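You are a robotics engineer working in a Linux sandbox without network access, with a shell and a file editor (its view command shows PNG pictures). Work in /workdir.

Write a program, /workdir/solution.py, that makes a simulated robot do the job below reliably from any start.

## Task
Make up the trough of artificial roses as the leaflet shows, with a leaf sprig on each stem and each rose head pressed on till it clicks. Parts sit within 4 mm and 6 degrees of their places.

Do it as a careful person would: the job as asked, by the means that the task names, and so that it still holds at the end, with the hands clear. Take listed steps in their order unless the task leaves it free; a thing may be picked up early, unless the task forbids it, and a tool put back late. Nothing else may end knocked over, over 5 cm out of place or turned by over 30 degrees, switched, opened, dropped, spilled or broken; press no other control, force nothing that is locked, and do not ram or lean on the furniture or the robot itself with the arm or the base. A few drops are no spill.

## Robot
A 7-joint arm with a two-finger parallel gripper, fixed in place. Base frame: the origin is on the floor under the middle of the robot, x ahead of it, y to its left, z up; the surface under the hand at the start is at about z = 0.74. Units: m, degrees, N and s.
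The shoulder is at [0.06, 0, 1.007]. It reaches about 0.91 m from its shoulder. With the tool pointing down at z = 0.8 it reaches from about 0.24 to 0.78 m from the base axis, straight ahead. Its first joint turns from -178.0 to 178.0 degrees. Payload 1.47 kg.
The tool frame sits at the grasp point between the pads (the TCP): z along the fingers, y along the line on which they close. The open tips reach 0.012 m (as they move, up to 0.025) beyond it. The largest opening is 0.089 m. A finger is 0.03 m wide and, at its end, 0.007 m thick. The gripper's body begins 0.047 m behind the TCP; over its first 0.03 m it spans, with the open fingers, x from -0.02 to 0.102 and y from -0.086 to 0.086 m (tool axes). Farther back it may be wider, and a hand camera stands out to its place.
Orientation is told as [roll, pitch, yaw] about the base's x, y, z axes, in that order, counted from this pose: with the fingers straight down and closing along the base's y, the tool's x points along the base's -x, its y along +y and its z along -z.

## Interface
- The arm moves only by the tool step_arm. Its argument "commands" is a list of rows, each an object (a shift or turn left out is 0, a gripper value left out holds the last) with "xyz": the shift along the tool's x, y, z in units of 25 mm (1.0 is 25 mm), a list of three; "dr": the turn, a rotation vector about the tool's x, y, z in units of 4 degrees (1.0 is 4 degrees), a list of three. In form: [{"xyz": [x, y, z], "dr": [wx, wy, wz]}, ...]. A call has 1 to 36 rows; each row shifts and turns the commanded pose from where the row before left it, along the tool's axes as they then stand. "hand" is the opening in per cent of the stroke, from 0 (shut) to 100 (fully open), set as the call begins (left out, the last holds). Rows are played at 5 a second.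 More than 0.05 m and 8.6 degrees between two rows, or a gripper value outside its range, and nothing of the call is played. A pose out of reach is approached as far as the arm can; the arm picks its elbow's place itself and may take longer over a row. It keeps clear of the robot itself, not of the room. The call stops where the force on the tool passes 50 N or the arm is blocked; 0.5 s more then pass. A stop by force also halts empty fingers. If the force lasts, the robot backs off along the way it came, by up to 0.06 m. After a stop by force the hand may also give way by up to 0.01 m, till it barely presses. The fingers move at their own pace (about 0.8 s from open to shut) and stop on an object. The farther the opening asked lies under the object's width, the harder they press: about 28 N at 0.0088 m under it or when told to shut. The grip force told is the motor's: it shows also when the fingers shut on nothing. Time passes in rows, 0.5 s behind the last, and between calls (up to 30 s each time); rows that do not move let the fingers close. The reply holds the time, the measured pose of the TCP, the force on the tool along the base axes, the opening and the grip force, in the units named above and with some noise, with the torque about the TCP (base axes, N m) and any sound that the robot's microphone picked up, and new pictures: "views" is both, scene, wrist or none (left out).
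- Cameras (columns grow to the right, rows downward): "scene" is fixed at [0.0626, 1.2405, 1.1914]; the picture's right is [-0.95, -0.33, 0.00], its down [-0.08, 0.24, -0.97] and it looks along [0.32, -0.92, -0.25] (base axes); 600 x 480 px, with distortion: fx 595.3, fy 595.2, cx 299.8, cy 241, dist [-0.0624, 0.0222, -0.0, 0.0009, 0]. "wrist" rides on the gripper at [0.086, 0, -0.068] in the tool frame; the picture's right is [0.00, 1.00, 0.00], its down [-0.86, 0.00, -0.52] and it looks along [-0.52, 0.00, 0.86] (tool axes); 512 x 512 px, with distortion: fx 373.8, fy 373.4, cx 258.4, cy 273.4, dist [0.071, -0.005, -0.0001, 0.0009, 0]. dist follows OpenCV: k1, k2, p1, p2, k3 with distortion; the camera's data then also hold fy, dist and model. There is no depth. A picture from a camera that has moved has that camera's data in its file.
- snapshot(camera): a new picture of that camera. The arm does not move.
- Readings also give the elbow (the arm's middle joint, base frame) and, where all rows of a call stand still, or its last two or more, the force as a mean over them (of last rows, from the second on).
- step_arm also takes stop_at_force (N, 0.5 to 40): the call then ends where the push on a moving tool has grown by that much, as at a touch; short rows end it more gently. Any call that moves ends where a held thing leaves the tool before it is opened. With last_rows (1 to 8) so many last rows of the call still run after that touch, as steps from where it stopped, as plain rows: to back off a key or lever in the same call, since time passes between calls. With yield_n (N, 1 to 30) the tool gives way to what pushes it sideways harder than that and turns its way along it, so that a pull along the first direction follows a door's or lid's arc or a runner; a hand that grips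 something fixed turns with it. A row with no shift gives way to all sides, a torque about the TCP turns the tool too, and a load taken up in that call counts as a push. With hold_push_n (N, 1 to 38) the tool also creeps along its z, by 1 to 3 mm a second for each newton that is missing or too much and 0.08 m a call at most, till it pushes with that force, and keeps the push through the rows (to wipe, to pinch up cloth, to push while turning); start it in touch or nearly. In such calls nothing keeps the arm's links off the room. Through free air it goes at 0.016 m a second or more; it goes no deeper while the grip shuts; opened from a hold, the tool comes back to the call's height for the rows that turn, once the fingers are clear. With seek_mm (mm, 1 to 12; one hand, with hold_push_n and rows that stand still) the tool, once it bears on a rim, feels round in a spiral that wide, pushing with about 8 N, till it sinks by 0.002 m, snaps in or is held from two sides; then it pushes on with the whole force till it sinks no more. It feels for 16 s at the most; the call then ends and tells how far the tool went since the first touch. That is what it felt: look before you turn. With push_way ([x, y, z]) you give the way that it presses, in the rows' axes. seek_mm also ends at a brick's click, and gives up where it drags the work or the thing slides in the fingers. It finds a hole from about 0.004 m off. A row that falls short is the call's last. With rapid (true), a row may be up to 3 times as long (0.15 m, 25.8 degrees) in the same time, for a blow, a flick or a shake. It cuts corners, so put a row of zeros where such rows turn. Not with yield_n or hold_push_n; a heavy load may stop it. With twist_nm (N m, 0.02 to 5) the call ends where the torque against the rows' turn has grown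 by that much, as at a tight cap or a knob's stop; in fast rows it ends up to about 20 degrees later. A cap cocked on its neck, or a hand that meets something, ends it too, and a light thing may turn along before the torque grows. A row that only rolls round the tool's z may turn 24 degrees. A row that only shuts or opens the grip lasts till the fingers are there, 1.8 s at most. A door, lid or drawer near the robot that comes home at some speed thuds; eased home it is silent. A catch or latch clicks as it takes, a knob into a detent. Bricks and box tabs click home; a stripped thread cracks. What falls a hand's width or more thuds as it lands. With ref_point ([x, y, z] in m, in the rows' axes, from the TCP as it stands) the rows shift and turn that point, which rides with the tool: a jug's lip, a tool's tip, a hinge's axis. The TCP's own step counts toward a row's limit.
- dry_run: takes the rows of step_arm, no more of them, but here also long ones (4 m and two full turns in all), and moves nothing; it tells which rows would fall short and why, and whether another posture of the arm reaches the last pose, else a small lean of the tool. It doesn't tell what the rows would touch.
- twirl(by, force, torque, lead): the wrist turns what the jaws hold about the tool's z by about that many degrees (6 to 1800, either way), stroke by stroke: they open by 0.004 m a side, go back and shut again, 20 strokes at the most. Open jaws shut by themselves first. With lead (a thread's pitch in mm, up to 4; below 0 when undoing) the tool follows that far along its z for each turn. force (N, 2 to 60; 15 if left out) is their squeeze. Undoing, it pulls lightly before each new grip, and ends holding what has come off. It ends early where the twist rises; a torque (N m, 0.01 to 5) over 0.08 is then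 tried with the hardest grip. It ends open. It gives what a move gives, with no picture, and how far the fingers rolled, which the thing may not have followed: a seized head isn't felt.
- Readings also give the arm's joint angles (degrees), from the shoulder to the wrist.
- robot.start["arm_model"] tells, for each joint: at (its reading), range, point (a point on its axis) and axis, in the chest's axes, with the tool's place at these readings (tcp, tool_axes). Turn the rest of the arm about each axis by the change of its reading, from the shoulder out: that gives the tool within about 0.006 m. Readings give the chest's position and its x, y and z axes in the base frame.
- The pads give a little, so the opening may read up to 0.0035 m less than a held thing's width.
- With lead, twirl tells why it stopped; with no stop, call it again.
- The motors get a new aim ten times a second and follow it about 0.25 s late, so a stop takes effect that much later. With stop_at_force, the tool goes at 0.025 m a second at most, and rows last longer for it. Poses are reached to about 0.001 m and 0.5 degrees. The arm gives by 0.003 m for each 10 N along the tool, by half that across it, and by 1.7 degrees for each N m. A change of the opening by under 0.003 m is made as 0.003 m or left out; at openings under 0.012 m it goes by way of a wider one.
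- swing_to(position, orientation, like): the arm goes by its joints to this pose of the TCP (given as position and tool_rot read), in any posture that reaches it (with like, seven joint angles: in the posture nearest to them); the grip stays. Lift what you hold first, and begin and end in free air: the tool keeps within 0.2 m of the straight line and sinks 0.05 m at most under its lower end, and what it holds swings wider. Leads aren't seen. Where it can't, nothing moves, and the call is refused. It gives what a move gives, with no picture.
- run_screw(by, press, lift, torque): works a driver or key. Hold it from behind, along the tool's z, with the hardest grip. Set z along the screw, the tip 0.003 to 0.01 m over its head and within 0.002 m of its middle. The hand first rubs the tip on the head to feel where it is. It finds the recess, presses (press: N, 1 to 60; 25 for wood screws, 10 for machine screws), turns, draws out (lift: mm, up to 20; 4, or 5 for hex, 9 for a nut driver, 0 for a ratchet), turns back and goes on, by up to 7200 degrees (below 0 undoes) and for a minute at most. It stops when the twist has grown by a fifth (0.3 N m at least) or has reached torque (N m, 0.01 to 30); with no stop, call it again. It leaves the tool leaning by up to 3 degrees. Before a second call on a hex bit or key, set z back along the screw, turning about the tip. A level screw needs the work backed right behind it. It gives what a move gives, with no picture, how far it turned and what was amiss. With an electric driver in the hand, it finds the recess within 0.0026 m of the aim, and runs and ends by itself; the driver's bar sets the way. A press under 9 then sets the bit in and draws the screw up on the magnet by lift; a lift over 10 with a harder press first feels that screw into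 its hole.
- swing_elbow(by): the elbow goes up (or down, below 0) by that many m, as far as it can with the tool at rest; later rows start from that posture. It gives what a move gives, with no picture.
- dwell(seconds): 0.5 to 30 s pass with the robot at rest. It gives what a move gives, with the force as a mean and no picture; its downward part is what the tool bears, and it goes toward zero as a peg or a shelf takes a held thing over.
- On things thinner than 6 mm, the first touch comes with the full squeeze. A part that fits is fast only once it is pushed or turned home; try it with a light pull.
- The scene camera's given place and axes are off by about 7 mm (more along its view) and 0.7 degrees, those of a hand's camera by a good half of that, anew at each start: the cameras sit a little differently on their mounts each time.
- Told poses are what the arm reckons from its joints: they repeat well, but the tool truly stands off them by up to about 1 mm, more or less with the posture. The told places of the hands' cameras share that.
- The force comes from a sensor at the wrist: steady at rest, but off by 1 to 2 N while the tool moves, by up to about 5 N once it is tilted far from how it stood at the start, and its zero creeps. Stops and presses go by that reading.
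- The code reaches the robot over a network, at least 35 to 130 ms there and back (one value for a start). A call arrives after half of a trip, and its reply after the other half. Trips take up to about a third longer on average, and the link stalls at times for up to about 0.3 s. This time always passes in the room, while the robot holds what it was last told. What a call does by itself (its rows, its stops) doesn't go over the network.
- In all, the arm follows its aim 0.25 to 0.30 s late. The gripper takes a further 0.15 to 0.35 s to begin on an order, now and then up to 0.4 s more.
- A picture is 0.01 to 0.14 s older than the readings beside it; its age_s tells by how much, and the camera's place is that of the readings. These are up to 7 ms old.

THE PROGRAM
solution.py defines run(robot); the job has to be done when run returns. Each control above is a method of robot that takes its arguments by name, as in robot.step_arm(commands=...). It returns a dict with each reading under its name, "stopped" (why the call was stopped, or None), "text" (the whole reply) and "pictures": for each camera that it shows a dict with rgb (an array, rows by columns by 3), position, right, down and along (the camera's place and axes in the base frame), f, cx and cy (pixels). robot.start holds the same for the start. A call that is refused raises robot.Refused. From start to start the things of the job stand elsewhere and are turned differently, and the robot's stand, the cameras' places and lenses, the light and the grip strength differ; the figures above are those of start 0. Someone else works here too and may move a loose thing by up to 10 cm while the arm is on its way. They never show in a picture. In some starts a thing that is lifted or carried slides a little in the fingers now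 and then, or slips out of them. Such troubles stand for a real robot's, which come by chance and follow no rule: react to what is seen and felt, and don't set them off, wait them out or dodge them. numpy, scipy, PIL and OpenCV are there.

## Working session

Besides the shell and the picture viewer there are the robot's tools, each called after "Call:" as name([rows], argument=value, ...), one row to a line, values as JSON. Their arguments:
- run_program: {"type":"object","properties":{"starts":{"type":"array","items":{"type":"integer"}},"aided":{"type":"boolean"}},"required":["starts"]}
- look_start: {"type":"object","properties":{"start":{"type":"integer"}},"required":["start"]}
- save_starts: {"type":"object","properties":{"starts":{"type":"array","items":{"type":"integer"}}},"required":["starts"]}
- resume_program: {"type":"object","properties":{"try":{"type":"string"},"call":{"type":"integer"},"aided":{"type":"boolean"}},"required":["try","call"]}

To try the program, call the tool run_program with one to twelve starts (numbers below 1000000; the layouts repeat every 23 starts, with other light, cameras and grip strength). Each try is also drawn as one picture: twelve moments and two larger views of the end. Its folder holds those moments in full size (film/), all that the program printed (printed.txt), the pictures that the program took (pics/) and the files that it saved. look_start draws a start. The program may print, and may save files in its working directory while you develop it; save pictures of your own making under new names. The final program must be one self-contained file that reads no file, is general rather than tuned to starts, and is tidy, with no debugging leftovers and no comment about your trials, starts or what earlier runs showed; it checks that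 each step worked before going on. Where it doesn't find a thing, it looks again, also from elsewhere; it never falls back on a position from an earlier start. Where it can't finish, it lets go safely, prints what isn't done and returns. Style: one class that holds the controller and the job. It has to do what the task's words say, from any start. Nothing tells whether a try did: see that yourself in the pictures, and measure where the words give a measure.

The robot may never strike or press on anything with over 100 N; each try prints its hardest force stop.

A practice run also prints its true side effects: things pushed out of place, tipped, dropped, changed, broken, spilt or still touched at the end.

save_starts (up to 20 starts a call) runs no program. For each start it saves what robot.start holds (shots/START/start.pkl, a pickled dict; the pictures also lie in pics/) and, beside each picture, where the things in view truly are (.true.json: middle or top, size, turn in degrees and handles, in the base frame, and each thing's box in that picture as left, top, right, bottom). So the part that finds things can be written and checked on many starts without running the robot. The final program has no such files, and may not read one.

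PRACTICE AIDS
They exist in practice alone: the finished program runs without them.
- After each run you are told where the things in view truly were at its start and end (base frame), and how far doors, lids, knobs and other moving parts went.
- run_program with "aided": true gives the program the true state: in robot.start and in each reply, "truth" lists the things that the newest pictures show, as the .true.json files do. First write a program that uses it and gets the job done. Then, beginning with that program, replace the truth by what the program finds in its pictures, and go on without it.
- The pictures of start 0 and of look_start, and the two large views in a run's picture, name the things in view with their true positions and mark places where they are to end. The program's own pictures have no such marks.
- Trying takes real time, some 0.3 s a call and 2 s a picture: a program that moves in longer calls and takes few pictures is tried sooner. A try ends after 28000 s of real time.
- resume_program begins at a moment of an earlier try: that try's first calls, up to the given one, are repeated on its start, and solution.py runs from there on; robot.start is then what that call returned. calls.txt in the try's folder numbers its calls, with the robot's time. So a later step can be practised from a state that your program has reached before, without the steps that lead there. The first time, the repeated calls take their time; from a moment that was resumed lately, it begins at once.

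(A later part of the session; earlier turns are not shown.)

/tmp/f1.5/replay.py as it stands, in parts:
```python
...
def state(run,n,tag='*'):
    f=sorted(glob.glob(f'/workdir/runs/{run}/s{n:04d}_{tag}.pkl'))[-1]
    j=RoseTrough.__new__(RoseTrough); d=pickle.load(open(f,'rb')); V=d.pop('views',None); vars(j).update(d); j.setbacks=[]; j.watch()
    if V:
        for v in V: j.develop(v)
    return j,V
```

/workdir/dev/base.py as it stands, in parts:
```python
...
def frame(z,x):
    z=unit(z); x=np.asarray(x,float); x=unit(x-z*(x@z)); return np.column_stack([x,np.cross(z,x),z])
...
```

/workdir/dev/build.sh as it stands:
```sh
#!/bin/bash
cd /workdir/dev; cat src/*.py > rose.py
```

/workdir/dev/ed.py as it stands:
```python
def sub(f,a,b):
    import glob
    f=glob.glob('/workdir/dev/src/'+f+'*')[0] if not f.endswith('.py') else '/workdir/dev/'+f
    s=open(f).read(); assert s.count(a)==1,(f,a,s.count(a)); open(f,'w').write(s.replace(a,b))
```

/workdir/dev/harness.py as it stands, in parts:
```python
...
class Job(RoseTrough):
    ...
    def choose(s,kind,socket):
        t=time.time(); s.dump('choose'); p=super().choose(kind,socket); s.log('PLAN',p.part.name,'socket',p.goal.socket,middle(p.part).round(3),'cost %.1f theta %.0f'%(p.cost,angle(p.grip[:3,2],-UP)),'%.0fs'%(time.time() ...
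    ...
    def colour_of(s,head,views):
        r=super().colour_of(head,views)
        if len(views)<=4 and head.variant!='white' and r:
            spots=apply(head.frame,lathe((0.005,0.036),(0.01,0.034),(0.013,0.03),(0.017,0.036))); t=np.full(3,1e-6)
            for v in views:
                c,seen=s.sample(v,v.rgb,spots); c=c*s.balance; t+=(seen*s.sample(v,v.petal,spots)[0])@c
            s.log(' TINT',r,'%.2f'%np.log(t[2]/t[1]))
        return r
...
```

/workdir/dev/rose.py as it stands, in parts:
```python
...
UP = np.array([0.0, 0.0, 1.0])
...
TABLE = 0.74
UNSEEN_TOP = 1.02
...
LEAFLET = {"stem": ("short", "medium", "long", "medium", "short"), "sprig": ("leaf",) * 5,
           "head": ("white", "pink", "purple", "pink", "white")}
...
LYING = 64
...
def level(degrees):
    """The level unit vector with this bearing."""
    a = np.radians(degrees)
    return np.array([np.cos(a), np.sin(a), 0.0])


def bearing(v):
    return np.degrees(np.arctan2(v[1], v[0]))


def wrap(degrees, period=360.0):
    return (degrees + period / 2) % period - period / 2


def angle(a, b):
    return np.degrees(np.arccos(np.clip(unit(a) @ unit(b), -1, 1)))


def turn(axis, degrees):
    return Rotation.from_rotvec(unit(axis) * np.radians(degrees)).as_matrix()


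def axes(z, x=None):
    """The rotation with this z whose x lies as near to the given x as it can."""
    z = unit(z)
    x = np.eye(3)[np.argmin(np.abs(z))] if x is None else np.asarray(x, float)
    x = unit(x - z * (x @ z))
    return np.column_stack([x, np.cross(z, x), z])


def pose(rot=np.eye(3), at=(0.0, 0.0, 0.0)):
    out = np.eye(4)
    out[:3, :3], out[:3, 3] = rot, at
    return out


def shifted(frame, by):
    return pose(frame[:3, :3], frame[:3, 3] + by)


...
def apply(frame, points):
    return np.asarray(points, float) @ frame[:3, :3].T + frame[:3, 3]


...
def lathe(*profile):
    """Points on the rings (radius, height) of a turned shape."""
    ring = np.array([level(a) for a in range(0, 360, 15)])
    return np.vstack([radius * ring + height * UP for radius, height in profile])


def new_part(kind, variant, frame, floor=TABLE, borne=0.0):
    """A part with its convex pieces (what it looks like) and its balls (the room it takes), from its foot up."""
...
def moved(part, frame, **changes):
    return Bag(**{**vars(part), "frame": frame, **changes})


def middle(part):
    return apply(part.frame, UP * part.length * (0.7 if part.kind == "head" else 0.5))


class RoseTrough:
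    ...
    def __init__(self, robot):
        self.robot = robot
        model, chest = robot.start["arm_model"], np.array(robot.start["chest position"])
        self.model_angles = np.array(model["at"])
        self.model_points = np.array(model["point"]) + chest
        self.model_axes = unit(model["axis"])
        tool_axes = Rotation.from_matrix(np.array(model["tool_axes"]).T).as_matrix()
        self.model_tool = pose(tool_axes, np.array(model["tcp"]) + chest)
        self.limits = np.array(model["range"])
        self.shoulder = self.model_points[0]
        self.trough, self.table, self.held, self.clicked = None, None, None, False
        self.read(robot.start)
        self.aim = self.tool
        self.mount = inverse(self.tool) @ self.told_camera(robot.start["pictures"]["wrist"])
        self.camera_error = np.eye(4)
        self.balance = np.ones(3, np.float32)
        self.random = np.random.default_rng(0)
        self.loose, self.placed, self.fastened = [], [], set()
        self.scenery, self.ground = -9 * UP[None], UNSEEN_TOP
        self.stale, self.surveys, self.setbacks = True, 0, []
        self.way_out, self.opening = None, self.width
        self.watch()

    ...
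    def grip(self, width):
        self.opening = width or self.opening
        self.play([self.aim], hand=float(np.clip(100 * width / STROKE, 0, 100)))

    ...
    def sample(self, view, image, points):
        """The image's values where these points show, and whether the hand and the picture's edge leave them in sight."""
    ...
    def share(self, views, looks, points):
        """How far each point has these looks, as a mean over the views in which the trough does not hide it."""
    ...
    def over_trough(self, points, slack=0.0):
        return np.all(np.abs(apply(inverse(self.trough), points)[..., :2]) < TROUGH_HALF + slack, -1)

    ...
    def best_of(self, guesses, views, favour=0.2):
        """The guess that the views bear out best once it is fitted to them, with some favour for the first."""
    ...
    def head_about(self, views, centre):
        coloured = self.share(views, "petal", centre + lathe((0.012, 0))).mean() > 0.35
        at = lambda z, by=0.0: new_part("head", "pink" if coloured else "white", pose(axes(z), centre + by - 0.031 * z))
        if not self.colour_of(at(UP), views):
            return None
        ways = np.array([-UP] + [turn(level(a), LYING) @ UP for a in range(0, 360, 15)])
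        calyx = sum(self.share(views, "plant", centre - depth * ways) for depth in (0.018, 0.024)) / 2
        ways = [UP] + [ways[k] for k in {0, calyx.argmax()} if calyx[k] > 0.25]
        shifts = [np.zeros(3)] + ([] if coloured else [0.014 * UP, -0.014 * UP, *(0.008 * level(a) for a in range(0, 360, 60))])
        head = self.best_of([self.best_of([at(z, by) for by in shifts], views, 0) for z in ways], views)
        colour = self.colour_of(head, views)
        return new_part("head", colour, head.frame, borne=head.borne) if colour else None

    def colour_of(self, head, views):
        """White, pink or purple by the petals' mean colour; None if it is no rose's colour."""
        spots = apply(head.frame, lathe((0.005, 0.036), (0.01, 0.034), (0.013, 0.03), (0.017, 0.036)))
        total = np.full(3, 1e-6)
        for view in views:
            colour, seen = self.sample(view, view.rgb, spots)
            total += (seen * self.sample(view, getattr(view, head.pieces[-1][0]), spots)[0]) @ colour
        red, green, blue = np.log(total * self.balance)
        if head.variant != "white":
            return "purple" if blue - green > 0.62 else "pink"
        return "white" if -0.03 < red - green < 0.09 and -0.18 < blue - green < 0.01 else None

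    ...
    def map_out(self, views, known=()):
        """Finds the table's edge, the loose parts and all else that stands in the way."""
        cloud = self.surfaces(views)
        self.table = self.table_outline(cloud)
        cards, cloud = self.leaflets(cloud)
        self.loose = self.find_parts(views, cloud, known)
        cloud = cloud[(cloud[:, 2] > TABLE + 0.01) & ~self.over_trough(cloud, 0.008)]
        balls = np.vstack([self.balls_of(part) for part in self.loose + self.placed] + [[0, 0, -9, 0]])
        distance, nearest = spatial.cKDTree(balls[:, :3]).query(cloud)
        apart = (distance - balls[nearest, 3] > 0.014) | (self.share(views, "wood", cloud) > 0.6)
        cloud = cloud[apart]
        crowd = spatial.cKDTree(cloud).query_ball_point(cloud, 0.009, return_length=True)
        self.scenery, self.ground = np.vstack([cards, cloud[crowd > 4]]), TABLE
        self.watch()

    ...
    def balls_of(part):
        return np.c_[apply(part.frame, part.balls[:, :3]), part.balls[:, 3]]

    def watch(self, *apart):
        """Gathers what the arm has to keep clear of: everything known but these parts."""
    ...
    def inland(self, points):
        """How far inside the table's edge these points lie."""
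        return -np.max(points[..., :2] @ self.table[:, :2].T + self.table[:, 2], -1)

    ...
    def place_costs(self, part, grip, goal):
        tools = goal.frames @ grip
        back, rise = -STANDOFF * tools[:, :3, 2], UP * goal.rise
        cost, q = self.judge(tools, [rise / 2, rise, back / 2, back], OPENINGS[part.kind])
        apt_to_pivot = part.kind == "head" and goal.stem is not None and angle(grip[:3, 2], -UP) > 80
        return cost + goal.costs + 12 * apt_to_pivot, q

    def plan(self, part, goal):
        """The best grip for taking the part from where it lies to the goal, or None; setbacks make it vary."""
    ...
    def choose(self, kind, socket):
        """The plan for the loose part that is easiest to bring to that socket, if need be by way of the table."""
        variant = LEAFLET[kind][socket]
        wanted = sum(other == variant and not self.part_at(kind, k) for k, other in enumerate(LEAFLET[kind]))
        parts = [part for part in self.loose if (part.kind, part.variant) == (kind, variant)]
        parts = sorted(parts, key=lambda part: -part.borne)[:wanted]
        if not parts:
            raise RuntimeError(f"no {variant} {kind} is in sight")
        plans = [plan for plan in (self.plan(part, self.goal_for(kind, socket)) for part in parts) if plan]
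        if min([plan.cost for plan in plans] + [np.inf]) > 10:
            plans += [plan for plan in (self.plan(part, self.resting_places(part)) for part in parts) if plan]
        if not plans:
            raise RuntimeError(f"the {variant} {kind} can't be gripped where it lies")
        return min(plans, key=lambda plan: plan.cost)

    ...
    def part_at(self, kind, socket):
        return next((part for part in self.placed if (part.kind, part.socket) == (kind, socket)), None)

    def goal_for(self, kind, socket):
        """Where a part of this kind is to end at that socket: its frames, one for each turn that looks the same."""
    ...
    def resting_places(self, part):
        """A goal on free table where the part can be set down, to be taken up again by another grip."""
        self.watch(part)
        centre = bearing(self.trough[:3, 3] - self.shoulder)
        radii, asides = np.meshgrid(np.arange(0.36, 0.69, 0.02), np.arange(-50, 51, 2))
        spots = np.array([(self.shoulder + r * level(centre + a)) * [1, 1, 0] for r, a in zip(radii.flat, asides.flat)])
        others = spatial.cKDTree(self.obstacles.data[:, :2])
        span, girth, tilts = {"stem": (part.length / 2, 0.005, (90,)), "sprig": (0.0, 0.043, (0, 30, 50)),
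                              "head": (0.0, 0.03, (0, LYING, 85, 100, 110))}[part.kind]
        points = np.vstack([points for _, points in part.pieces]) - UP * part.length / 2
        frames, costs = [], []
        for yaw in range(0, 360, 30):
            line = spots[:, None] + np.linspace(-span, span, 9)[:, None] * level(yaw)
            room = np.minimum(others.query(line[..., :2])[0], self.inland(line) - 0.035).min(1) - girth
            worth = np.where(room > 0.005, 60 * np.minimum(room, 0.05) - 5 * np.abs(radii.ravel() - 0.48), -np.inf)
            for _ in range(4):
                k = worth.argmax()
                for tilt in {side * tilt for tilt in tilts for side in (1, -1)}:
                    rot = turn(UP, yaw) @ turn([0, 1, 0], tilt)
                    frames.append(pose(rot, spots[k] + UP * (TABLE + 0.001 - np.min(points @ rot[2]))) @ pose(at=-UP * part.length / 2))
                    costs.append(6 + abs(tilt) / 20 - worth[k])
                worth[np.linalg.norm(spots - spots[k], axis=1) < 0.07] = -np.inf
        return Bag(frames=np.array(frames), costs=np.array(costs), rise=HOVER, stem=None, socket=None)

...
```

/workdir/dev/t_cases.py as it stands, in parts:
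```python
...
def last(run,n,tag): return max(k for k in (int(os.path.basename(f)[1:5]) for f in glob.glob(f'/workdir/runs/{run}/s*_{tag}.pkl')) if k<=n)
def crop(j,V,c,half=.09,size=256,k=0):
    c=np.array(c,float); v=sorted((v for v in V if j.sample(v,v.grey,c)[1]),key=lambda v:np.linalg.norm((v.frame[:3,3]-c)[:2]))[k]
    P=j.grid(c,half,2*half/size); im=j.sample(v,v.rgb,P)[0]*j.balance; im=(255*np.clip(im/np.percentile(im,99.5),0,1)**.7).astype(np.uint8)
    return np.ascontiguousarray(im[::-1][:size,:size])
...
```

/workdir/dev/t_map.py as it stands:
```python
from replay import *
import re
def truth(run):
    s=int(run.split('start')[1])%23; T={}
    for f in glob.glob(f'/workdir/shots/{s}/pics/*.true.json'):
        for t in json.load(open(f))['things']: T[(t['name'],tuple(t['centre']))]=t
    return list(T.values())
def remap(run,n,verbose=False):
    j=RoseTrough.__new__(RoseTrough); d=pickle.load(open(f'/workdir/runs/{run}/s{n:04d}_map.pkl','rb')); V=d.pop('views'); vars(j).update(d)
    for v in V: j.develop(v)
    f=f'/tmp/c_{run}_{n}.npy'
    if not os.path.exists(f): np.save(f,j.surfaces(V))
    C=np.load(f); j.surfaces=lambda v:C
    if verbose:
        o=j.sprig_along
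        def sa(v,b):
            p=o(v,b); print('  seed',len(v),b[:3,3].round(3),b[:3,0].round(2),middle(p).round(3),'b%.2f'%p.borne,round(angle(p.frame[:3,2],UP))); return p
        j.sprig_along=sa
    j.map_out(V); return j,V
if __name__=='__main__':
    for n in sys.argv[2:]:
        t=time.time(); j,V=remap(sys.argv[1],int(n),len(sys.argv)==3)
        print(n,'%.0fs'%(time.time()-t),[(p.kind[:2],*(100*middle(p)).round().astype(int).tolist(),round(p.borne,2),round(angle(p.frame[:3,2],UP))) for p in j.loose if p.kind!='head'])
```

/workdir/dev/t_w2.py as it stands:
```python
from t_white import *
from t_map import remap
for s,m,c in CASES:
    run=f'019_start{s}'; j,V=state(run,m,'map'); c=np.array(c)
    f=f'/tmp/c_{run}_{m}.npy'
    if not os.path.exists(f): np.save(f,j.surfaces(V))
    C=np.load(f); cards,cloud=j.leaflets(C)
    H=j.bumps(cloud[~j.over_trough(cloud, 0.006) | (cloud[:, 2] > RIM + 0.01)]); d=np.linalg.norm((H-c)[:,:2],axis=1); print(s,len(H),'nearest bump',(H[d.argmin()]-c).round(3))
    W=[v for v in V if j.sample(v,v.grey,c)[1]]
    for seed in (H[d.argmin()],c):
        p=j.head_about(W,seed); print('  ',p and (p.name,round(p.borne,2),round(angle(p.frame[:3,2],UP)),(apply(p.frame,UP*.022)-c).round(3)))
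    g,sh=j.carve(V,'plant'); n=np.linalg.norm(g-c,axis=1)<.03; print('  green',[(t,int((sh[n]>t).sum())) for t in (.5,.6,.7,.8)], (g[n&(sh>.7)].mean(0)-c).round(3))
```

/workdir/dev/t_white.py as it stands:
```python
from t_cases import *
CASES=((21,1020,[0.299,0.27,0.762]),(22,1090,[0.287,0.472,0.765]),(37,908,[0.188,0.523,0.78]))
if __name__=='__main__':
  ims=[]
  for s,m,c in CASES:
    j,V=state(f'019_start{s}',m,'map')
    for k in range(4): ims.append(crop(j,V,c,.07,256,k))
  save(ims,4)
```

```bash
cd /workdir/dev; cat > t_w3.py <<'E'
from t_white import *
def col(j,head,views):
    spots = apply(head.frame, lathe((0.005, 0.036), (0.01, 0.034), (0.013, 0.03), (0.017, 0.036)))
    total = np.full(3, 1e-6); n=0
    for view in views:
        colour, seen = j.sample(view, view.rgb, spots); w=seen * j.sample(view, view.pale, spots)[0]
        total += w @ colour; n+=w.sum()
    r,g,b=np.log(total*j.balance); return 'rg %.3f bg %.3f g %.2f'%(r-g,b-g,total[1]/n)
for s,m,c in CASES:
    run=f'019_start{s}'; j,V=state(run,m,'map'); 
    for t in j.truth:
      if 'white rose' in t['name']:
        c=np.array(t['centre']); W=[v for v in V if j.sample(v,v.grey,c)[1]]
        at=lambda z: new_part('head','white',pose(axes(z),c-.022*z))
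        print(s,t['tilt'],col(j,at(UP),W),'|',col(j,at(-UP),W),'| table',col(j,moved(at(UP),shifted(at(UP).frame,[.04,-.04,-.03])),W))
        if t['tilt']>90:
            for z in (UP,-UP):
                p=j.best_of([at(z)],W); print('    ',round(p.borne,2),round(p.evidence),round(angle(p.frame[:3,2],UP)),(apply(p.frame,UP*.022)-c).round(3),col(j,p,W))
E
python3 t_w3.py
```

```text
21 180 rg -0.040 bg 0.016 g 0.53 | rg -0.030 bg 0.012 g 0.52 | table rg -0.027 bg 0.028 g 0.43
     0.48 10 0 [ 0.005 -0.002 -0.013] rg -0.034 bg 0.011 g 0.53
     0.81 155 179 [ 0.    -0.001  0.002] rg -0.032 bg 0.012 g 0.53
21 0 rg 0.042 bg -0.089 g 0.13 | rg 0.033 bg -0.072 g 0.13 | table rg -0.014 bg 0.019 g 0.44
22 0 rg 0.028 bg -0.038 g 0.21 | rg 0.014 bg -0.017 g 0.21 | table rg 0.001 bg -0.007 g 0.38
22 137 rg -0.026 bg 0.016 g 0.52 | rg -0.026 bg 0.017 g 0.49 | table rg -0.010 bg 0.007 g 0.37
     0.31 -90 0 [-0.001  0.001  0.   ] rg -0.026 bg 0.016 g 0.52
     0.43 -23 178 [-0.003 -0.004  0.003] rg -0.029 bg 0.014 g 0.47
37 0 rg 0.025 bg -0.034 g 0.23 | rg 0.011 bg -0.016 g 0.24 | table rg 0.004 bg -0.010 g 0.41
37 150 rg -0.021 bg 0.001 g 0.43 | rg -0.013 bg 0.007 g 0.47 | table rg -0.050 bg -0.177 g 0.24
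     0.38 -29 0 [ 0.002 -0.002  0.001] rg -0.019 bg 0.006 g 0.41
     0.51 34 180 [-0.006  0.005  0.006] rg -0.006 bg 0.012 g 0.53
```

```bash
cd /workdir/dev; python3 - <<'E'
from ed import sub
sub('65','''        if not self.colour_of(at(UP), views):
            return None
        ways = np.array([-UP] + [turn(level(a), LYING) @ UP for a in range(0, 360, 15)])
        calyx = sum(self.share(views, "plant", centre - depth * ways) for depth in (0.018, 0.024)) / 2
        ways = [UP] + [ways[k] for k in {0, calyx.argmax()} if calyx[k] > 0.25]
''','''        ways = [UP]
        for tilt in (LYING, 140, 180):
            cone = np.array([turn(level(a), tilt) @ UP for a in range(0, 360, 15)])
            calyx = sum(self.share(views, "plant", centre - depth * cone) for depth in (0.018, 0.024)) / 2
            ways += [cone[calyx.argmax()]] if calyx.max() > 0.25 else []
        ways = [z for z in ways if self.colour_of(at(z), views)]
        if not ways:
            return None
''')
sub('65','''        return "white" if -0.03 < red - green < 0.09 and -0.18 < blue - green < 0.01 else None''','''        shade = 0.04 * (head.frame[2, 2] < 0.8)
        return "white" if -0.03 - shade < red - green < 0.09 and -0.18 < blue - green < 0.01 + shade else None''')
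sub('65','''return "purple" if blue - green > 0.62 else "pink"''','''return "purple" if blue - green > 0.68 else "pink"''')
E
./build.sh; python3 t_w2.py | grep -v green; cat maps.sh maps2.sh all.sh; grep -h TINT ../runs/0{18,19,22}*/log.txt | awk '{print $4,$5}' | sort | uniq -c | awk '{print $2,$3}' | tr '\n' ' '
```

```text
21 15 nearest bump [-0.003 -0.002 -0.007]
   ('white head', 0.82, 179, array([ 0.   , -0.001,  0.002]))
   ('white head', 0.83, 179, array([ 0.   , -0.001,  0.002]))
22 22 nearest bump [-0.003 -0.004  0.002]
   ('white head', 0.77, 135, array([ 0.001, -0.   ,  0.002]))
   ('white head', 0.78, 135, array([ 0.   , -0.   ,  0.002]))
37 12 nearest bump [-0.004  0.005 -0.001]
   ('white head', 0.86, 148, array([-0.001,  0.   ,  0.003]))
   ('white head', 0.85, 148, array([-0.001,  0.   ,  0.003]))
#!/bin/bash
export OMP_NUM_THREADS=1 OPENBLAS_NUM_THREADS=1; cd /workdir/dev; ./build.sh
python3 t_maps.py 0 "$@" > /tmp/a 2>&1 & python3 t_maps.py 1 "$@" > /tmp/b 2>&1; wait; cat /tmp/a /tmp/b | cut -c1-250
#!/bin/bash
export OMP_NUM_THREADS=1 OPENBLAS_NUM_THREADS=1; cd /workdir/dev; ./build.sh
python3 t_maps2.py 0 "$@" > /tmp/a 2>&1 & python3 t_maps2.py 1 "$@" > /tmp/b 2>&1; wait; cat /tmp/a /tmp/b | cut -c1-250
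#!/bin/bash
export OMP_NUM_THREADS=1 OPENBLAS_NUM_THREADS=1
cd /workdir/dev; ./build.sh; (python3 $1 $(seq 0 11) > /tmp/o1 2>&1 & python3 $1 $(seq 12 22) > /tmp/o2 2>&1; wait); cat /tmp/o1 /tmp/o2 | grep -v '^[0-9]\.'
pink 0.30 pink 0.31 pink 0.32 pink 0.33 pink 0.34 pink 0.36 pink 0.38 pink 0.39 pink 0.40 pink 0.41 pink 0.42 pink 0.43 pink 0.44 pink 0.45 pink 0.46 pink 0.47 pink 0.48 pink 0.49 pink 0.50 pink 0.51 pink 0.52 pink 0.53 pink 0.54 pink 0.55 pink 0.56 pink 0.58 pink 0.59 pink 0.60 purple 0.76 purple 0.77 purple 0.78 purple 0.79 purple 0.80 purple 0.81 purple 0.82 purple 0.83 purple 0.84 purple 0.85 purple 0.86 purple 0.87 purple 0.88 purple 0.89 purple 0.90 purple 0.91 purple 0.92 purple 0.93 purple 0.94 purple 0.95 purple 0.97 purple 0.98 
```

```bash
cd /workdir/dev; cat t_maps.py; echo ----; cat t_maps2.py; ls /tmp/c_* | wc -l; ls ../runs/*/s*_map.pkl | wc -l
```

```text
from t_map import *
runs=sys.argv[2:]; F=sorted(sum((glob.glob(f'/workdir/runs/{r}_start*/s*_map.pkl') for r in runs),[]))
F=[f for f in F if not('018_start14' in f and int(f.split('/')[-1][1:5])>900) and not ('015_start10' in f and int(f.split('/')[-1][1:5])>200)]
W=[]
for f in F[int(sys.argv[1])::2]:
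    run=f.split('/')[3]; n=int(f.split('/')[-1][1:5]); j,V=remap(run,n); T=truth(run)+list(j.truth); out=[]
    for p in j.loose:
        c=apply(p.frame,UP*p.length/2); t=min([t for t in T if p.kind in t['name']],key=lambda t:np.linalg.norm(c-t['centre'])); e=(c-t['centre'])*1000
        if p.variant=='white': W.append(p.borne)
        if np.linalg.norm(e)>4.5 or p.borne<.7 or p.variant not in t['name']: out.append('%s e%s b%.2f'%(p.name,e.round(),p.borne))
    k=Counter(p.kind for p in j.loose+j.placed)
    if out or sum(k.values())!=15: print(run,n,len(V),dict(k) if sum(k.values())!=15 else '',*out,flush=True)
print('white b',np.sort(W).round(2)[:12],len(W))
----
from t_map import *
runs=sys.argv[2:]; F=sorted(sum((glob.glob(f'/workdir/runs/{r}_start*/s*_map.pkl') for r in runs),[]))
F=[f for f in F if not('018_start14' in f and int(f.split('/')[-1][1:5])>900) and not ('015_start10' in f and int(f.split('/')[-1][1:5])>200)]
RoseTrough.bars=lambda *a:[]
old=RoseTrough.head_about; H=[]
def ha(s,v,c):
    p=old(s,v,c)
    if p: H.append(p)
    return p
RoseTrough.head_about=ha
good=[];bad=[]
for f in F[int(sys.argv[1])::2]:
    H.clear(); run=f.split('/')[3]; n=int(f.split('/')[-1][1:5]); j,V=remap(run,n); T=truth(run)+list(j.truth); out=[]
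    for p in H:
        c=apply(p.frame,UP*p.length/2); t=min([t for t in T if p.kind in t['name']],key=lambda t:np.linalg.norm(c-t['centre'])); e=(c-t['centre'])*1000
        if np.linalg.norm(e)<5:
            good.append(p.borne)
            if p.borne<.7: out.append('%s ok b%.2f'%(p.variant,p.borne))
        else:
            bad.append(p.borne)
            if p.borne>.45 or np.linalg.norm(e)<30: out.append('%s e%s b%.2f'%(p.variant,e.round(),p.borne))
    if out: print(run,n,len(V),*out,flush=True)
print('good',np.sort(good).round(2)[:8],'bad',np.sort(bad).round(2)[-8:])
34
368
```

```bash
cd /workdir/dev; time ./maps2.sh 014 015 016 017 018 022
```

```text
015_start1 512 27 white ok b0.65
015_start1 986 27 white ok b0.70
018_start14 528 21 white ok b0.63
good [0.63 0.65 0.7  0.7  0.71 0.73 0.74 0.76] bad [0.31 0.44 0.44]
015_start1 578 32 white ok b0.66
015_start1 1114 32 white ok b0.68
022_start24 81 27 white ok b0.70
good [0.66 0.68 0.7  0.7  0.7  0.7  0.72 0.74] bad []
real	1m23.979s
user	2m37.163s
sys	0m2.285s
```

```bash
cd /workdir/dev; cat > t_c2.py <<'E'
from t_cases import *
from t_map import remap
C=[(21,1020,'head',0),(22,1090,'head',4),(37,908,'head',4),(19,1755,'head',None),(30,2670,'head',None),(18,2187,'sprig',None),(30,1233,'sprig',None),(30,3958,'sprig',None)]
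def load(i):
    s,n,kind,k=C[i]; run=f'019_start{s}'
    if k is not None: j,V=remap(run,n); j.setbacks=[]; P=[p for p in j.loose if p.name=='white head' and p.frame[2,2]<.8]; k=0 if not j.part_at('head',0) and j.part_at('stem',0) else 4
    else:
        j,_=state(run,last(run,n,'choose'),'choose'); _,V=state(run,last(run,n,'map'),'map')
        k=next(k for k in (0,4,1,3,2) if not j.part_at(kind,k) and (kind=='stem' or j.part_at('stem',k))); P=[p for p in j.loose if (p.kind,p.variant)==(kind,LEAFLET[kind][k])]
    return j,V,P,k
if __name__=='__main__':
  ims=[]
  for i in map(int,sys.argv[1:]):
    j,V,P,k=load(i)
    for p in P:
        t=time.time(); a=j.plan(p,j.goal_for(p.kind,k)); b=j.plan(p,j.resting_places(p))
        f=lambda pl:pl and 'cost %.1f th %.0f'%(pl.cost,angle(pl.grip[:3,2],-UP))
        print(i,C[i],p.name,middle(p).round(3),'tilt %.0f'%angle(p.frame[:3,2],UP),'direct',f(a),'table',f(b),'%.0fs'%(time.time()-t),flush=True)
        im=crop(j,V,middle(p),.11); o=j.scenery[np.abs(j.scenery-middle(p))[:,:2].max(1)<.11]; o=o[o[:,2]<.80]
        for x,y in (o-middle(p))[:,:2]/.22*256: cv2.circle(im,(int(128+x),int(128-y)),0,(255,0,0))
        cv2.imwrite(f'/tmp/case{i}.png',im[:,:,::-1])
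E
export OMP_NUM_THREADS=1 OPENBLAS_NUM_THREADS=1; (python3 t_c2.py 0 1 2 3 & python3 t_c2.py 4 5 6 7; wait) 2>&1 | cut -c1-170; python3 -c "
import cv2,numpy as np
I=[cv2.imread(f'/tmp/case{i}.png') for i in range(8)]; cv2.imwrite('a.png',np.vstack([np.hstack(I[:4]),np.hstack(I[4:])]))"
```

```text
4 (30, 2670, 'head', None) white head [0.134 0.479 0.761] tilt 66 direct None table None 18s
5 (18, 2187, 'sprig', None) leaf sprig [0.358 0.19  0.751] tilt 114 direct None table None 3s
6 (30, 1233, 'sprig', None) leaf sprig [0.527 0.538 0.752] tilt 115 direct None table None 4s
7 (30, 3958, 'sprig', None) leaf sprig [0.526 0.538 0.753] tilt 118 direct None table None 3s
0 (21, 1020, 'head', 0) white head [0.299 0.269 0.755] tilt 179 direct None table cost 20.5 th 120 19s
1 (22, 1090, 'head', 4) white head [0.292 0.476 0.761] tilt 135 direct None table None 19s
2 (37, 908, 'head', 4) white head [0.184 0.526 0.775] tilt 148 direct None table cost 21.7 th 120 17s
3 (19, 1755, 'head', None) white head [0.619 0.228 0.763] tilt 63 direct None table None 21s
```

View /workdir/dev/a.png

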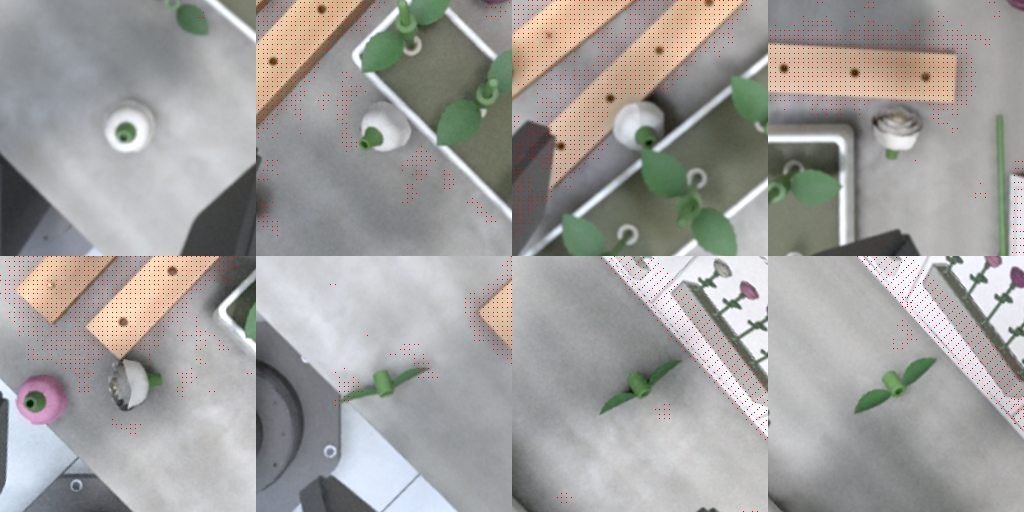

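```bash
cd /workdir/dev; cat > t_c3.py <<'E'
from t_c2 import *
for i in map(int,sys.argv[1:]):
    j,V,P,k=load(i); S=j.scenery; wood=j.share(V,'wood',S); j.scenery=S[(wood>.5)|(S[:,2]>TABLE+.035)]
    for p in P:
        t=time.time(); a=j.plan(p,j.goal_for(p.kind,k)); b=j.plan(p,j.resting_places(p))
        f=lambda pl:pl and 'cost %.1f th %.0f'%(pl.cost,angle(pl.grip[:3,2],-UP))
        print(i,C[i],p.name,middle(p).round(3),'tilt %.0f'%angle(p.frame[:3,2],UP),'direct',f(a),'table',f(b),'%.0fs'%(time.time()-t),flush=True)
E
export OMP_NUM_THREADS=1 OPENBLAS_NUM_THREADS=1; (python3 t_c3.py 1 3 5 & python3 t_c3.py 4 6 7; wait) 2>&1 | cut -c1-170; cat t_why.py
```

```text
4 (30, 2670, 'head', None) white head [0.134 0.479 0.761] tilt 66 direct cost 11.8 th 75 table cost 18.2 th 75 16s
6 (30, 1233, 'sprig', None) leaf sprig [0.527 0.538 0.752] tilt 115 direct None table None 4s
7 (30, 3958, 'sprig', None) leaf sprig [0.526 0.538 0.753] tilt 118 direct None table None 3s
1 (22, 1090, 'head', 4) white head [0.292 0.476 0.761] tilt 135 direct None table None 15s
3 (19, 1755, 'head', None) white head [0.619 0.228 0.763] tilt 63 direct None table cost 21.3 th 120 18s
5 (18, 2187, 'sprig', None) leaf sprig [0.358 0.19  0.751] tilt 114 direct cost 16.0 th 90 table None 4s
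from t_cases import *
spins=np.array([pose(turn(UP,a)) for a in range(0,360,15)])
for s,n,kind in [GRIP[int(i)] for i in sys.argv[1:]]:
    run=f'019_start{s}'; j,_=state(run,last(run,n,'choose'),'choose')
    k=next(k for k in (0,4,1,3,2) if not j.part_at(kind,k) and (kind=='stem' or j.part_at('stem',k))); p=[p for p in j.loose if (p.kind,p.variant)==(kind,LEAFLET[kind][k])][0]
    sc=j.scenery
    for name,S in (('all',sc),('low gone',sc[sc[:,2]>.757]),('none',sc[:1]-9)):
        j.scenery=S; ok=[]
        for c,g in j.grips(p):
            T=p.frame@spins@g; m=T[:,2,2]<-.3
            if m.any() and np.isfinite(j.pick_costs(p,(spins@g)[m])[0]).any(): ok.append((round(angle(g[:3,2],-UP)),round(1000*g[2,3])))
        print(s,n,kind,name,len(ok),sorted(Counter(a for a,b in ok).items()),flush=True)
```

```bash
cd /workdir/runs; for d in 019_*; do echo "== $d"; grep -E "DROP leaf|SETDOWN leaf|PLAN leaf.*theta ([5-9][0-9]|1[0-9][0-9])|examine.*sprig.*tilt([4-9][0-9]|1[0-9][0-9])\.|sprig can't" $d/log.txt | cut -c1-110 | uniq -f2 | head -12; done
```

```text
== 019_start18
763 964s DROP leaf sprig [0.322 0.362 0.876]
2178 2576s PLAN leaf sprig socket 4 [0.357 0.191 0.75 ] cost 12.3 theta 90 11s
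2187 2587s  examine 4 leaf sprig b0.77 err[0.1 -0.6 -0.0] tilt113.9/116 yaw1.5
2187 2587s PRINT setback: the leaf sprig can't be gripped where it lies  @choose<choose<fetch<advance<attempt
2313 2714s PLAN leaf sprig socket 4 [0.358 0.192 0.751] cost 12.5 theta 90 2s
2323 2748s  examine 4 leaf sprig b0.78 err[-0.2 -0.3 0.7] tilt113.8/116 yaw1.2
2323 2748s PRINT setback: the leaf sprig can't be gripped where it lies  @choose<choose<fetch<advance<attempt
2459 2894s  examine 4 leaf sprig b0.97 err[-0.1 -1.5 1.6] tilt117.0/116 yaw-0.2
2459 2894s PLAN leaf sprig socket 4 [0.358 0.19  0.753] cost 12.8 theta 90 3s
2469 2906s  examine 4 leaf sprig b0.95 err[-0.3 -0.2 2.2] tilt117.5/116 yaw0.1
2477 2918s DROP leaf sprig [0.467 0.18  0.782]
== 019_start19
1316 1657s DROP leaf sprig [0.603 0.055 0.947]
1468 1841s  examine 4 leaf sprig b0.98 err[0.7 -0.9 2.5] tilt178.7/180 yaw-0.6
1527 1918s DROP leaf sprig [ 0.424 -0.044  0.827]
1623 2036s  examine 4 leaf sprig b0.98 err[0.9 -0.6 3.2] tilt178.9/180 yaw-0.6
== 019_start21
885 1154s DROP leaf sprig [0.334 0.385 0.912]
== 019_start22
696 893s DROP leaf sprig [0.566 0.272 0.871]
== 019_start30
766 948s DROP leaf sprig [0.557 0.357 0.829]
1033 1256s DROP leaf sprig [0.471 0.381 0.931]
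1161 1381s PLAN leaf sprig socket 3 [0.574 0.359 0.757] cost 7.8 theta 50 2s
1223 1473s PLAN leaf sprig socket 2 [0.526 0.537 0.751] cost 11.5 theta 60 9s
1233 1485s  examine 4 leaf sprig b0.96 err[1.1 -1.1 0.8] tilt115.3/116 yaw-0.4
1233 1485s PRINT setback: the leaf sprig can't be gripped where it lies  @choose<choose<fetch<advance<attempt
1360 1611s PLAN leaf sprig socket 2 [0.526 0.537 0.751] cost 10.5 theta 50 6s
1369 1650s  examine 3 leaf sprig b0.98 err[0.3 -3.7 2.6] tilt117.3/116 yaw-1.0
1369 1650s PRINT setback: the leaf sprig can't be gripped where it lies  @choose<choose<fetch<advance<attempt
1505 1808s  examine 3 leaf sprig b0.94 err[0.4 -0.9 1.0] tilt117.2/116 yaw-0.2
1505 1808s PRINT setback: the leaf sprig can't be gripped where it lies  @choose<choose<fetch<advance<attempt
1640 1972s  examine 3 leaf sprig b0.95 err[1.0 -1.0 1.6] tilt117.3/116 yaw-0.4
== 019_start32
771 984s DROP leaf sprig [0.535 0.389 0.964]
== 019_start37
489 621s DROP leaf sprig [0.351 0.325 0.787]
595 753s DROP leaf sprig [0.373 0.226 0.853]
663 813s PLAN leaf sprig socket None [0.453 0.27  0.752] cost 24.2 theta 90 4s
674 852s  examine 4 leaf sprig b0.97 err[-0.8 0.9 1.7] tilt59.3/58 yaw-0.0
680 862s SETDOWN leaf sprig
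```

```bash
cd /workdir/runs; awk '$1>=1455 && $1<=1700' 019_start19/log.txt | grep -v "step_arm" | cut -c1-130 | head -30; awk '$1>=2459 && $1<=2600' 019_start18/log.txt | grep -v step_arm | cut -c1-130 | head
```

```text
1457 1809s  TINT purple 0.82
1457 1809s  TINT purple 0.94
1457 1809s MAP 27 loose 10 [('long stem', [0.71, 0.15, 0.75], 0.96, 89), ('white head', [0.62, 0.23, 0.76], 0.77, 60)] cam [2.8 3.
1457 1809s PLAN leaf sprig socket 4 [0.667 0.052 0.753] cost 2.8 theta 0 1s
1468 1841s  examine 4 leaf sprig b0.98 err[0.7 -0.9 2.5] tilt178.7/180 yaw-0.6
1468 1841s PLAN leaf sprig socket 4 [ 0.508 -0.268  0.751] cost 2.8 theta 0 2s
1478 1852s  examine 4 leaf sprig b0.99 err[0.8 -0.3 1.6] tilt0.6/0 yaw-0.6
1481 1858s  atgrasp b0.99 [0.3 0.3 0.7] err[1.1 -0.0 2.3] tilt0.6/0 yaw-0.8
1484 1861s  held b1.00 w13.7 g28 shift [0.3 -0.1 -1.2] 0.9deg err[0.3 0.2 -2.0] tilt0.4/1 yaw0.1
1493 1875s  stem 4 b0.97 err[0.2 -0.0 1.1] tilt0.3/0
1493 1875s  held b0.96 w13.7 g28 shift [-0.0 0.0 -0.1] 0.5deg err[0.6 -0.2 -2.5] tilt0.2/1 yaw0.9
1495 1876s  held b0.96 w13.7 g28 shift [0.1 -0.0 0.1] 0.2deg err[0.9 -0.3 -2.6] tilt0.4/1 yaw0.5
1498 1885s  slide short 1.8 F [0.8 0.5 1.1]
1508 1893s CHECK True leaf sprig 4 b0.92 off [-0.4 -0.3 1.3] err[0.7 -0.2 1.9] tilt0.5/0 yaw0.5 yawoff 0.1
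1508 1893s PLAN leaf sprig socket 1 [ 0.444 -0.055  0.751] cost 3.0 theta 0 2s
1519 1906s  examine 4 leaf sprig b0.99 err[0.9 -0.6 1.8] tilt0.2/0 yaw0.2
1522 1912s  atgrasp b0.99 [0.3 -0.5 0.5] err[1.1 -1.1 2.3] tilt0.2/0 yaw0.3
1525 1915s  held b0.99 w14.0 g28 shift [0.4 -0.2 -0.9] 1.0deg err[1.0 -0.4 -2.9] tilt0.7/0 yaw0.6
1527 1918s DROP leaf sprig [ 0.424 -0.044  0.827]
1529 1921s PRINT setback: the leaf sprig was let fall  @go<trace<travel<carry_to<carry_to<place
1612 1994s MAP 40 loose 9 [('long stem', [0.71, 0.15, 0.75], 0.97, 89), ('white head', [0.62, 0.23, 0.76], 0.78, 63)] cam [2.8 3.4
1612 1994s PLAN leaf sprig socket 1 [0.667 0.052 0.753] cost 2.8 theta 0 1s
1623 2036s  examine 4 leaf sprig b0.98 err[0.9 -0.6 3.2] tilt178.9/180 yaw-0.6
1623 2036s PLAN leaf sprig socket 1 [ 0.415 -0.051  0.75 ] cost 2.8 theta 0 4s
1633 2052s  examine 4 leaf sprig b0.99 err[0.6 -0.9 1.8] tilt0.5/0 yaw-0.4
1636 2057s  atgrasp b0.98 [0.3 -0.5 0.5] err[0.9 -1.4 2.3] tilt0.6/0 yaw-0.3
1639 2061s  held b1.00 w13.7 g28 shift [0.2 -0.2 -0.8] 0.4deg err[1.2 -0.6 -2.8] tilt0.6/0 yaw-0.2
1649 2071s  stem 4 b0.99 err[0.4 0.1 0.2] tilt0.2/0
1649 2071s  held b0.91 w13.7 g28 shift [0.0 -0.1 0.0] 0.4deg err[0.9 -0.1 -3.2] tilt0.2/1 yaw-0.1
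1651 2073s  held b0.87 w13.7 g28 shift [-0.0 0.1 -0.0] 0.1deg err[0.8 0.7 -2.7] tilt0.1/1 yaw0.2
2459 2894s  examine 4 leaf sprig b0.97 err[-0.1 -1.5 1.6] tilt117.0/116 yaw-0.2
2459 2894s PLAN leaf sprig socket 4 [0.358 0.19  0.753] cost 12.8 theta 90 3s
2469 2906s  examine 4 leaf sprig b0.95 err[-0.3 -0.2 2.2] tilt117.5/116 yaw0.1
2472 2911s  atgrasp b0.97 [-0.7 1.9 -0.6] err[-0.1 -2.3 1.6] tilt117.2/116 yaw0.1
2475 2914s  held b0.94 w13.9 g26 shift [3.8 -0.1 -0.5] 2.6deg err[-2.1 -0.2 -0.4] tilt114.9/113 yaw-0.0
2477 2918s DROP leaf sprig [0.467 0.18  0.782]
2479 2921s PRINT setback: the leaf sprig was let fall  @go<trace<travel<carry_to<carry_to<place
2529 2966s MAP 24 loose 2 [] cam [-0.9 2.7 -0.7] trough [353.5 466.2 810.7]
```

```bash
cd /workdir/dev; python3 - <<'E'
from ed import sub
sub('80','''        span, girth, tilts = {"stem": (part.length / 2, 0.005, (90,)), "sprig": (0.0, 0.043, (0, 30, 50)),
                              "head": (0.0, 0.03, (0, LYING, 85, 100, 110))}[part.kind]
''','''        span, girth, pitches, rolls = {"stem": (part.length / 2, 0.005, (90,), ()), "sprig": (0.0, 0.043, (0, 30, 50), (20, 58, 75, 116)),
                                       "head": (0.0, 0.03, (0, LYING, 85, 100, 110), ())}[part.kind]
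        tilts = {(axis, side * tilt) for axis, angles in enumerate((rolls, pitches)) for tilt in angles for side in (1, -1)}
''')
sub('80','''                for tilt in {side * tilt for tilt in tilts for side in (1, -1)}:
                    rot = turn(UP, yaw) @ turn([0, 1, 0], tilt)''','''                for axis, tilt in tilts:
                    rot = turn(UP, yaw) @ turn(np.eye(3)[axis], tilt)''')
sub('80','costs.append(6 + abs(tilt) / 20 - worth[k])','costs.append(6 + abs(tilt) / 12 - worth[k])')
sub('70','12 * apt_to_pivot','18 * apt_to_pivot')
# bolder map as a last resort
sub('68','''        apart = (distance - balls[nearest, 3] > 0.014) | (self.share(views, "wood", cloud) > 0.6)
        cloud = cloud[apart]
        crowd = spatial.cKDTree(cloud).query_ball_point(cloud, 0.009, return_length=True)
        self.scenery, self.ground = np.vstack([cards, cloud[crowd > 4]]), TABLE
''','''        wooden = self.share(views, "wood", cloud) > 0.55
        apart = wooden | (distance - balls[nearest, 3] > 0.014)
        cloud, sure = cloud[apart], (wooden | (cloud[:, 2] > TABLE + 0.035))[apart]
        solid = spatial.cKDTree(cloud).query_ball_point(cloud, 0.009, return_length=True) > 4
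        self.scenery, self.sure_scenery = np.vstack([cards, cloud[solid]]), np.vstack([cards, cloud[solid & sure]])
        self.ground = TABLE
''')
sub('80','''        if not plans:
            raise RuntimeError(f"the {variant} {kind} can't be gripped where it lies")''','''        if not plans and self.scenery is not self.sure_scenery:
            # Shadows and blurred edges leave low specks in the map; the fingers feel their way in, so these may be risked.
            self.scenery = self.sure_scenery
            return self.choose(kind, socket)
        if not plans:
            raise RuntimeError(f"the {variant} {kind} can't be gripped where it lies")''')
sub('10','''        self.scenery, self.ground = -9 * UP[None], UNSEEN_TOP
''','''        self.scenery = self.sure_scenery = -9 * UP[None]
        self.ground = UNSEEN_TOP
''')
E
./build.sh; cat > t_syn.py <<'E'
"""synthetic fallen parts on real maps: can they be brought home?"""
from t_cases import *
kind=sys.argv[1]; tilts=[int(t) for t in sys.argv[2].split(',')]; rng=np.random.default_rng(int(sys.argv[3])); N=int(sys.argv[4])
F=[]
for f in sorted(glob.glob('/workdir/runs/018_start*/s*_choose.pkl')+glob.glob('/workdir/runs/022_start*/s*_choose.pkl')):
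    if '018_start14' in f: continue
    F.append((f.split('/')[3],int(f.split('/')[-1][1:5])))
def rest(p,rot,xy):
    P=np.vstack([q for _,q in p.pieces])-UP*p.length/2
    return pose(rot,np.r_[xy,TABLE-np.min(P@rot[2])])@pose(at=-UP*p.length/2)
done=0
while done<N:
    run,n=F[rng.integers(len(F))]; j,_=state(run,n,'choose'); j.sure_scenery=j.scenery
    kk=next((a,b) for a in LEAFLET for b in (0,4,1,3,2) if not j.part_at(a,b))
    if kk[0]!=kind: continue
    k=kk[1]; P=[p for p in j.loose if (p.kind,p.variant)==(kind,LEAFLET[kind][k])]; p=P[0]; j.loose=[q for q in j.loose if q is p or not any(q is r for r in P)]
    tilt=tilts[done%len(tilts)]; xy=(middle(p)+(j.trough[:3,3]-middle(p))*rng.uniform(.1,1))[:2]+rng.normal(0,.04,2)
    p.frame=rest(p,turn(UP,rng.uniform(0,360))@turn([1,0,0],tilt),xy); p.floor=TABLE; j.watch(p); B=j.balls_of(p)
    if (j.obstacles.query(B[:,:3])[0]-B[:,3]).min()<0.002 or j.over_trough(B[:,:3]).any() or j.inland(B[:,:3]).min()<.01: continue
    done+=1; out=[]; t=time.time(); gapd=(j.obstacles.query(B[:,:3])[0]-B[:,3]).min()
    for step in range(4):
        try: pl=j.choose(kind,k)
        except RuntimeError as e: out.append('NONE'); break
        th=angle(pl.grip[:3,2],-UP)
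        if pl.goal.socket is not None: out.append('HOME th%.0f c%.0f'%(th,pl.cost)); break
        j.watch(p); c,_=j.place_costs(p,pl.grip,pl.goal); f=pl.goal.frames[c.argmin()]; a=angle(f[:3,2],UP); roll=abs(f[2,1])>.1
        if kind=='sprig': b=0 if a<28 or not roll else 58 if a<90 else 116
        else: b=90 if kind=='stem' else 0 if a<5 else 64
        out.append('th%.0f->%.0f'%(th,a)); z=f[:3,2]; ax=np.cross(z,UP) if a>1 else [1,0,0]
        p.frame=rest(p,turn(ax,a-b)@f[:3,:3],apply(f,UP*p.length/2)[:2])
    print(run,n,'k',k,'tilt',tilt,xy.round(2),'gap %.0f'%(gapd*1000),' | '.join(out),'%.0fs'%(time.time()-t),flush=True)
E
export OMP_NUM_THREADS=1 OPENBLAS_NUM_THREADS=1; (timeout 550 python3 t_syn.py sprig 58,116,180 1 9 > /tmp/a & timeout 550 python3 t_syn.py sprig 58,116,180 2 9 > /tmp/b; wait) 2>&1 | tail; cat /tmp/a /tmp/b | cut -c1-150
```

```text
018_start12 306 k 4 tilt 58 [0.18 0.41] gap 13 NONE 3s
018_start13 442 k 1 tilt 116 [0.27 0.38] gap 9 th90->116 | th90->116 | th90->116 | th90->116 20s
018_start12 265 k 0 tilt 180 [0.4 0.5] gap 4 NONE 3s
018_start13 312 k 4 tilt 58 [0.29 0.31] gap 75 HOME th0 c6 0s
018_start13 401 k 4 tilt 116 [0.39 0.32] gap 6 th120->116 | th120->116 | th120->116 | th120->116 19s
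018_start12 348 k 1 tilt 180 [0.12 0.38] gap 3 th120->116 | th90->116 | th90->116 | th90->116 24s
018_start12 348 k 1 tilt 58 [0.19 0.4 ] gap 22 HOME th50 c9 1s
018_start12 389 k 3 tilt 116 [0.23 0.33] gap 78 th90->116 | th105->116 | th105->116 | th105->116 18s
018_start3 570 k 3 tilt 180 [0.7  0.26] gap 51 NONE 4s
018_start13 401 k 4 tilt 58 [0.37 0.23] gap 55 HOME th50 c9 1s
018_start3 490 k 4 tilt 116 [0.51 0.07] gap 3 HOME th90 c16 4s
018_start0 523 k 3 tilt 180 [0.69 0.07] gap 17 th120->116 | th90->116 | th90->116 | th90->116 21s
018_start13 312 k 4 tilt 58 [0.25 0.32] gap 98 HOME th50 c9 1s
018_start3 608 k 2 tilt 116 [ 0.82 -0.  ] gap 2 th120->116 | th120->116 | th120->116 | th120->116 14s
018_start12 306 k 4 tilt 180 [0.13 0.37] gap 7 th120->116 | th90->116 | th90->116 | th90->116 25s
018_start3 608 k 2 tilt 58 [ 0.81 -0.01] gap 28 th75->20 | HOME th10 c4 6s
018_start13 312 k 4 tilt 116 [0.33 0.32] gap 76 th90->116 | th90->116 | th90->116 | th90->116 22s
018_start12 265 k 0 tilt 180 [0.36 0.55] gap 13 NONE 4sTraceback (most recent call last):
  File "<stdin>", line 32, in <module>
  File "/workdir/dev/ed.py", line 4, in sub
    s=open(f).read(); assert s.count(a)==1,(f,a,s.count(a)); open(f,'w').write(s.replace(a,b))
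                             ^^^^^^^^^^^^^
AssertionError: ('/workdir/dev/src/10_arm.py', '        self.scenery, self.ground = -9 * UP[None], UNSEEN_TOP\n', 0)
```

```bash
cd /workdir/dev; grep -l "self.scenery, self.ground" src/*; python3 - <<'E'
from ed import sub
sub('00','''        self.scenery, self.ground = -9 * UP[None], UNSEEN_TOP
''','''        self.scenery = self.sure_scenery = -9 * UP[None]
        self.ground = UNSEEN_TOP
''')
sub('80','''        """Where a part of this kind is to end at that socket: its frames, one for each turn that looks the same."""''',
'''        """Where a part of this kind is to end at that socket: its frames, one for each turn about its axis, and their costs.

        A sprig that goes on with its leaves astray has to be turned afterwards.
        """''')
sub('80','''        frames = np.array([seat @ pose(turn(UP, a)) for a in range(0, 360, 180 if kind == "sprig" else 15)])
        return Bag(frames=frames, costs=0.0, rise''','''        turns = np.arange(0, 360, 30 if kind == "sprig" else 15)
        frames = np.array([seat @ pose(turn(UP, a)) for a in turns])
        return Bag(frames=frames, costs=10.0 * (kind == "sprig") * (turns % 180 > 0), rise''')
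sub('80','''        goal.rise = 0.0
''','''        goal.rise = 0.0
        if part.kind == "sprig":
            yaw = bearing(part.frame[:3, 0]) - bearing(goal.frames[0][:3, 0])
            goal.frames, goal.costs = goal.frames[:1] @ pose(turn(UP, yaw - np.clip(wrap(yaw, 180), -35, 35))), 0.0
''')
sub('70','(0.011, 0.004, 3.0), (0, 0.003, 4.0))','(0.011, 0.004, 3.0), (0, 0.003, 4.0),\n                 (0.011, 0.003, 4.5))')
E
./build.sh; export OMP_NUM_THREADS=1 OPENBLAS_NUM_THREADS=1; (timeout 550 python3 t_syn.py sprig 58,116,180 1 9 > /tmp/a & timeout 550 python3 t_syn.py sprig 58,116,180 2 9 > /tmp/b; wait) 2>&1 | tail; cat /tmp/a /tmp/b | cut -c1-150
```

```text
src/00_head.py
018_start12 306 k 4 tilt 58 [0.18 0.41] gap 13 NONE 4s
018_start13 442 k 1 tilt 116 [0.27 0.38] gap 9 th90->116 | th90->116 | th90->116 | th90->116 45s
018_start12 265 k 0 tilt 180 [0.4 0.5] gap 4 NONE 6s
018_start13 312 k 4 tilt 58 [0.29 0.31] gap 75 HOME th0 c6 0s
018_start13 401 k 4 tilt 116 [0.39 0.32] gap 6 th120->116 | HOME th90 c22 19s
018_start12 348 k 1 tilt 180 [0.12 0.38] gap 3 th120->116 | HOME th90 c23 33s
018_start12 348 k 1 tilt 58 [0.19 0.4 ] gap 22 HOME th50 c9 1s
018_start12 389 k 3 tilt 116 [0.23 0.33] gap 78 th90->116 | th105->116 | th105->116 | th105->116 39s
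018_start3 570 k 3 tilt 180 [0.7  0.26] gap 51 th130->116 | HOME th90 c23 19s
018_start13 401 k 4 tilt 58 [0.37 0.23] gap 55 HOME th50 c9 1s
018_start3 490 k 4 tilt 116 [0.51 0.07] gap 3 HOME th90 c16 7s
018_start0 523 k 3 tilt 180 [0.69 0.07] gap 17 th120->116 | HOME th90 c22 25s
018_start13 312 k 4 tilt 58 [0.25 0.32] gap 98 HOME th50 c9 1s
018_start3 608 k 2 tilt 116 [ 0.82 -0.  ] gap 2 th120->116 | th120->116 | th120->116 | th120->116 29s
018_start12 306 k 4 tilt 180 [0.13 0.37] gap 7 th120->116 | HOME th90 c24 34s
018_start3 608 k 2 tilt 58 [ 0.81 -0.01] gap 28 th75->20 | HOME th10 c4 12s
018_start13 312 k 4 tilt 116 [0.33 0.32] gap 76 HOME th90 c21 12s
018_start12 265 k 0 tilt 180 [0.36 0.55] gap 13 th130->116 | th90->116 | HOME th90 c18 31s
```

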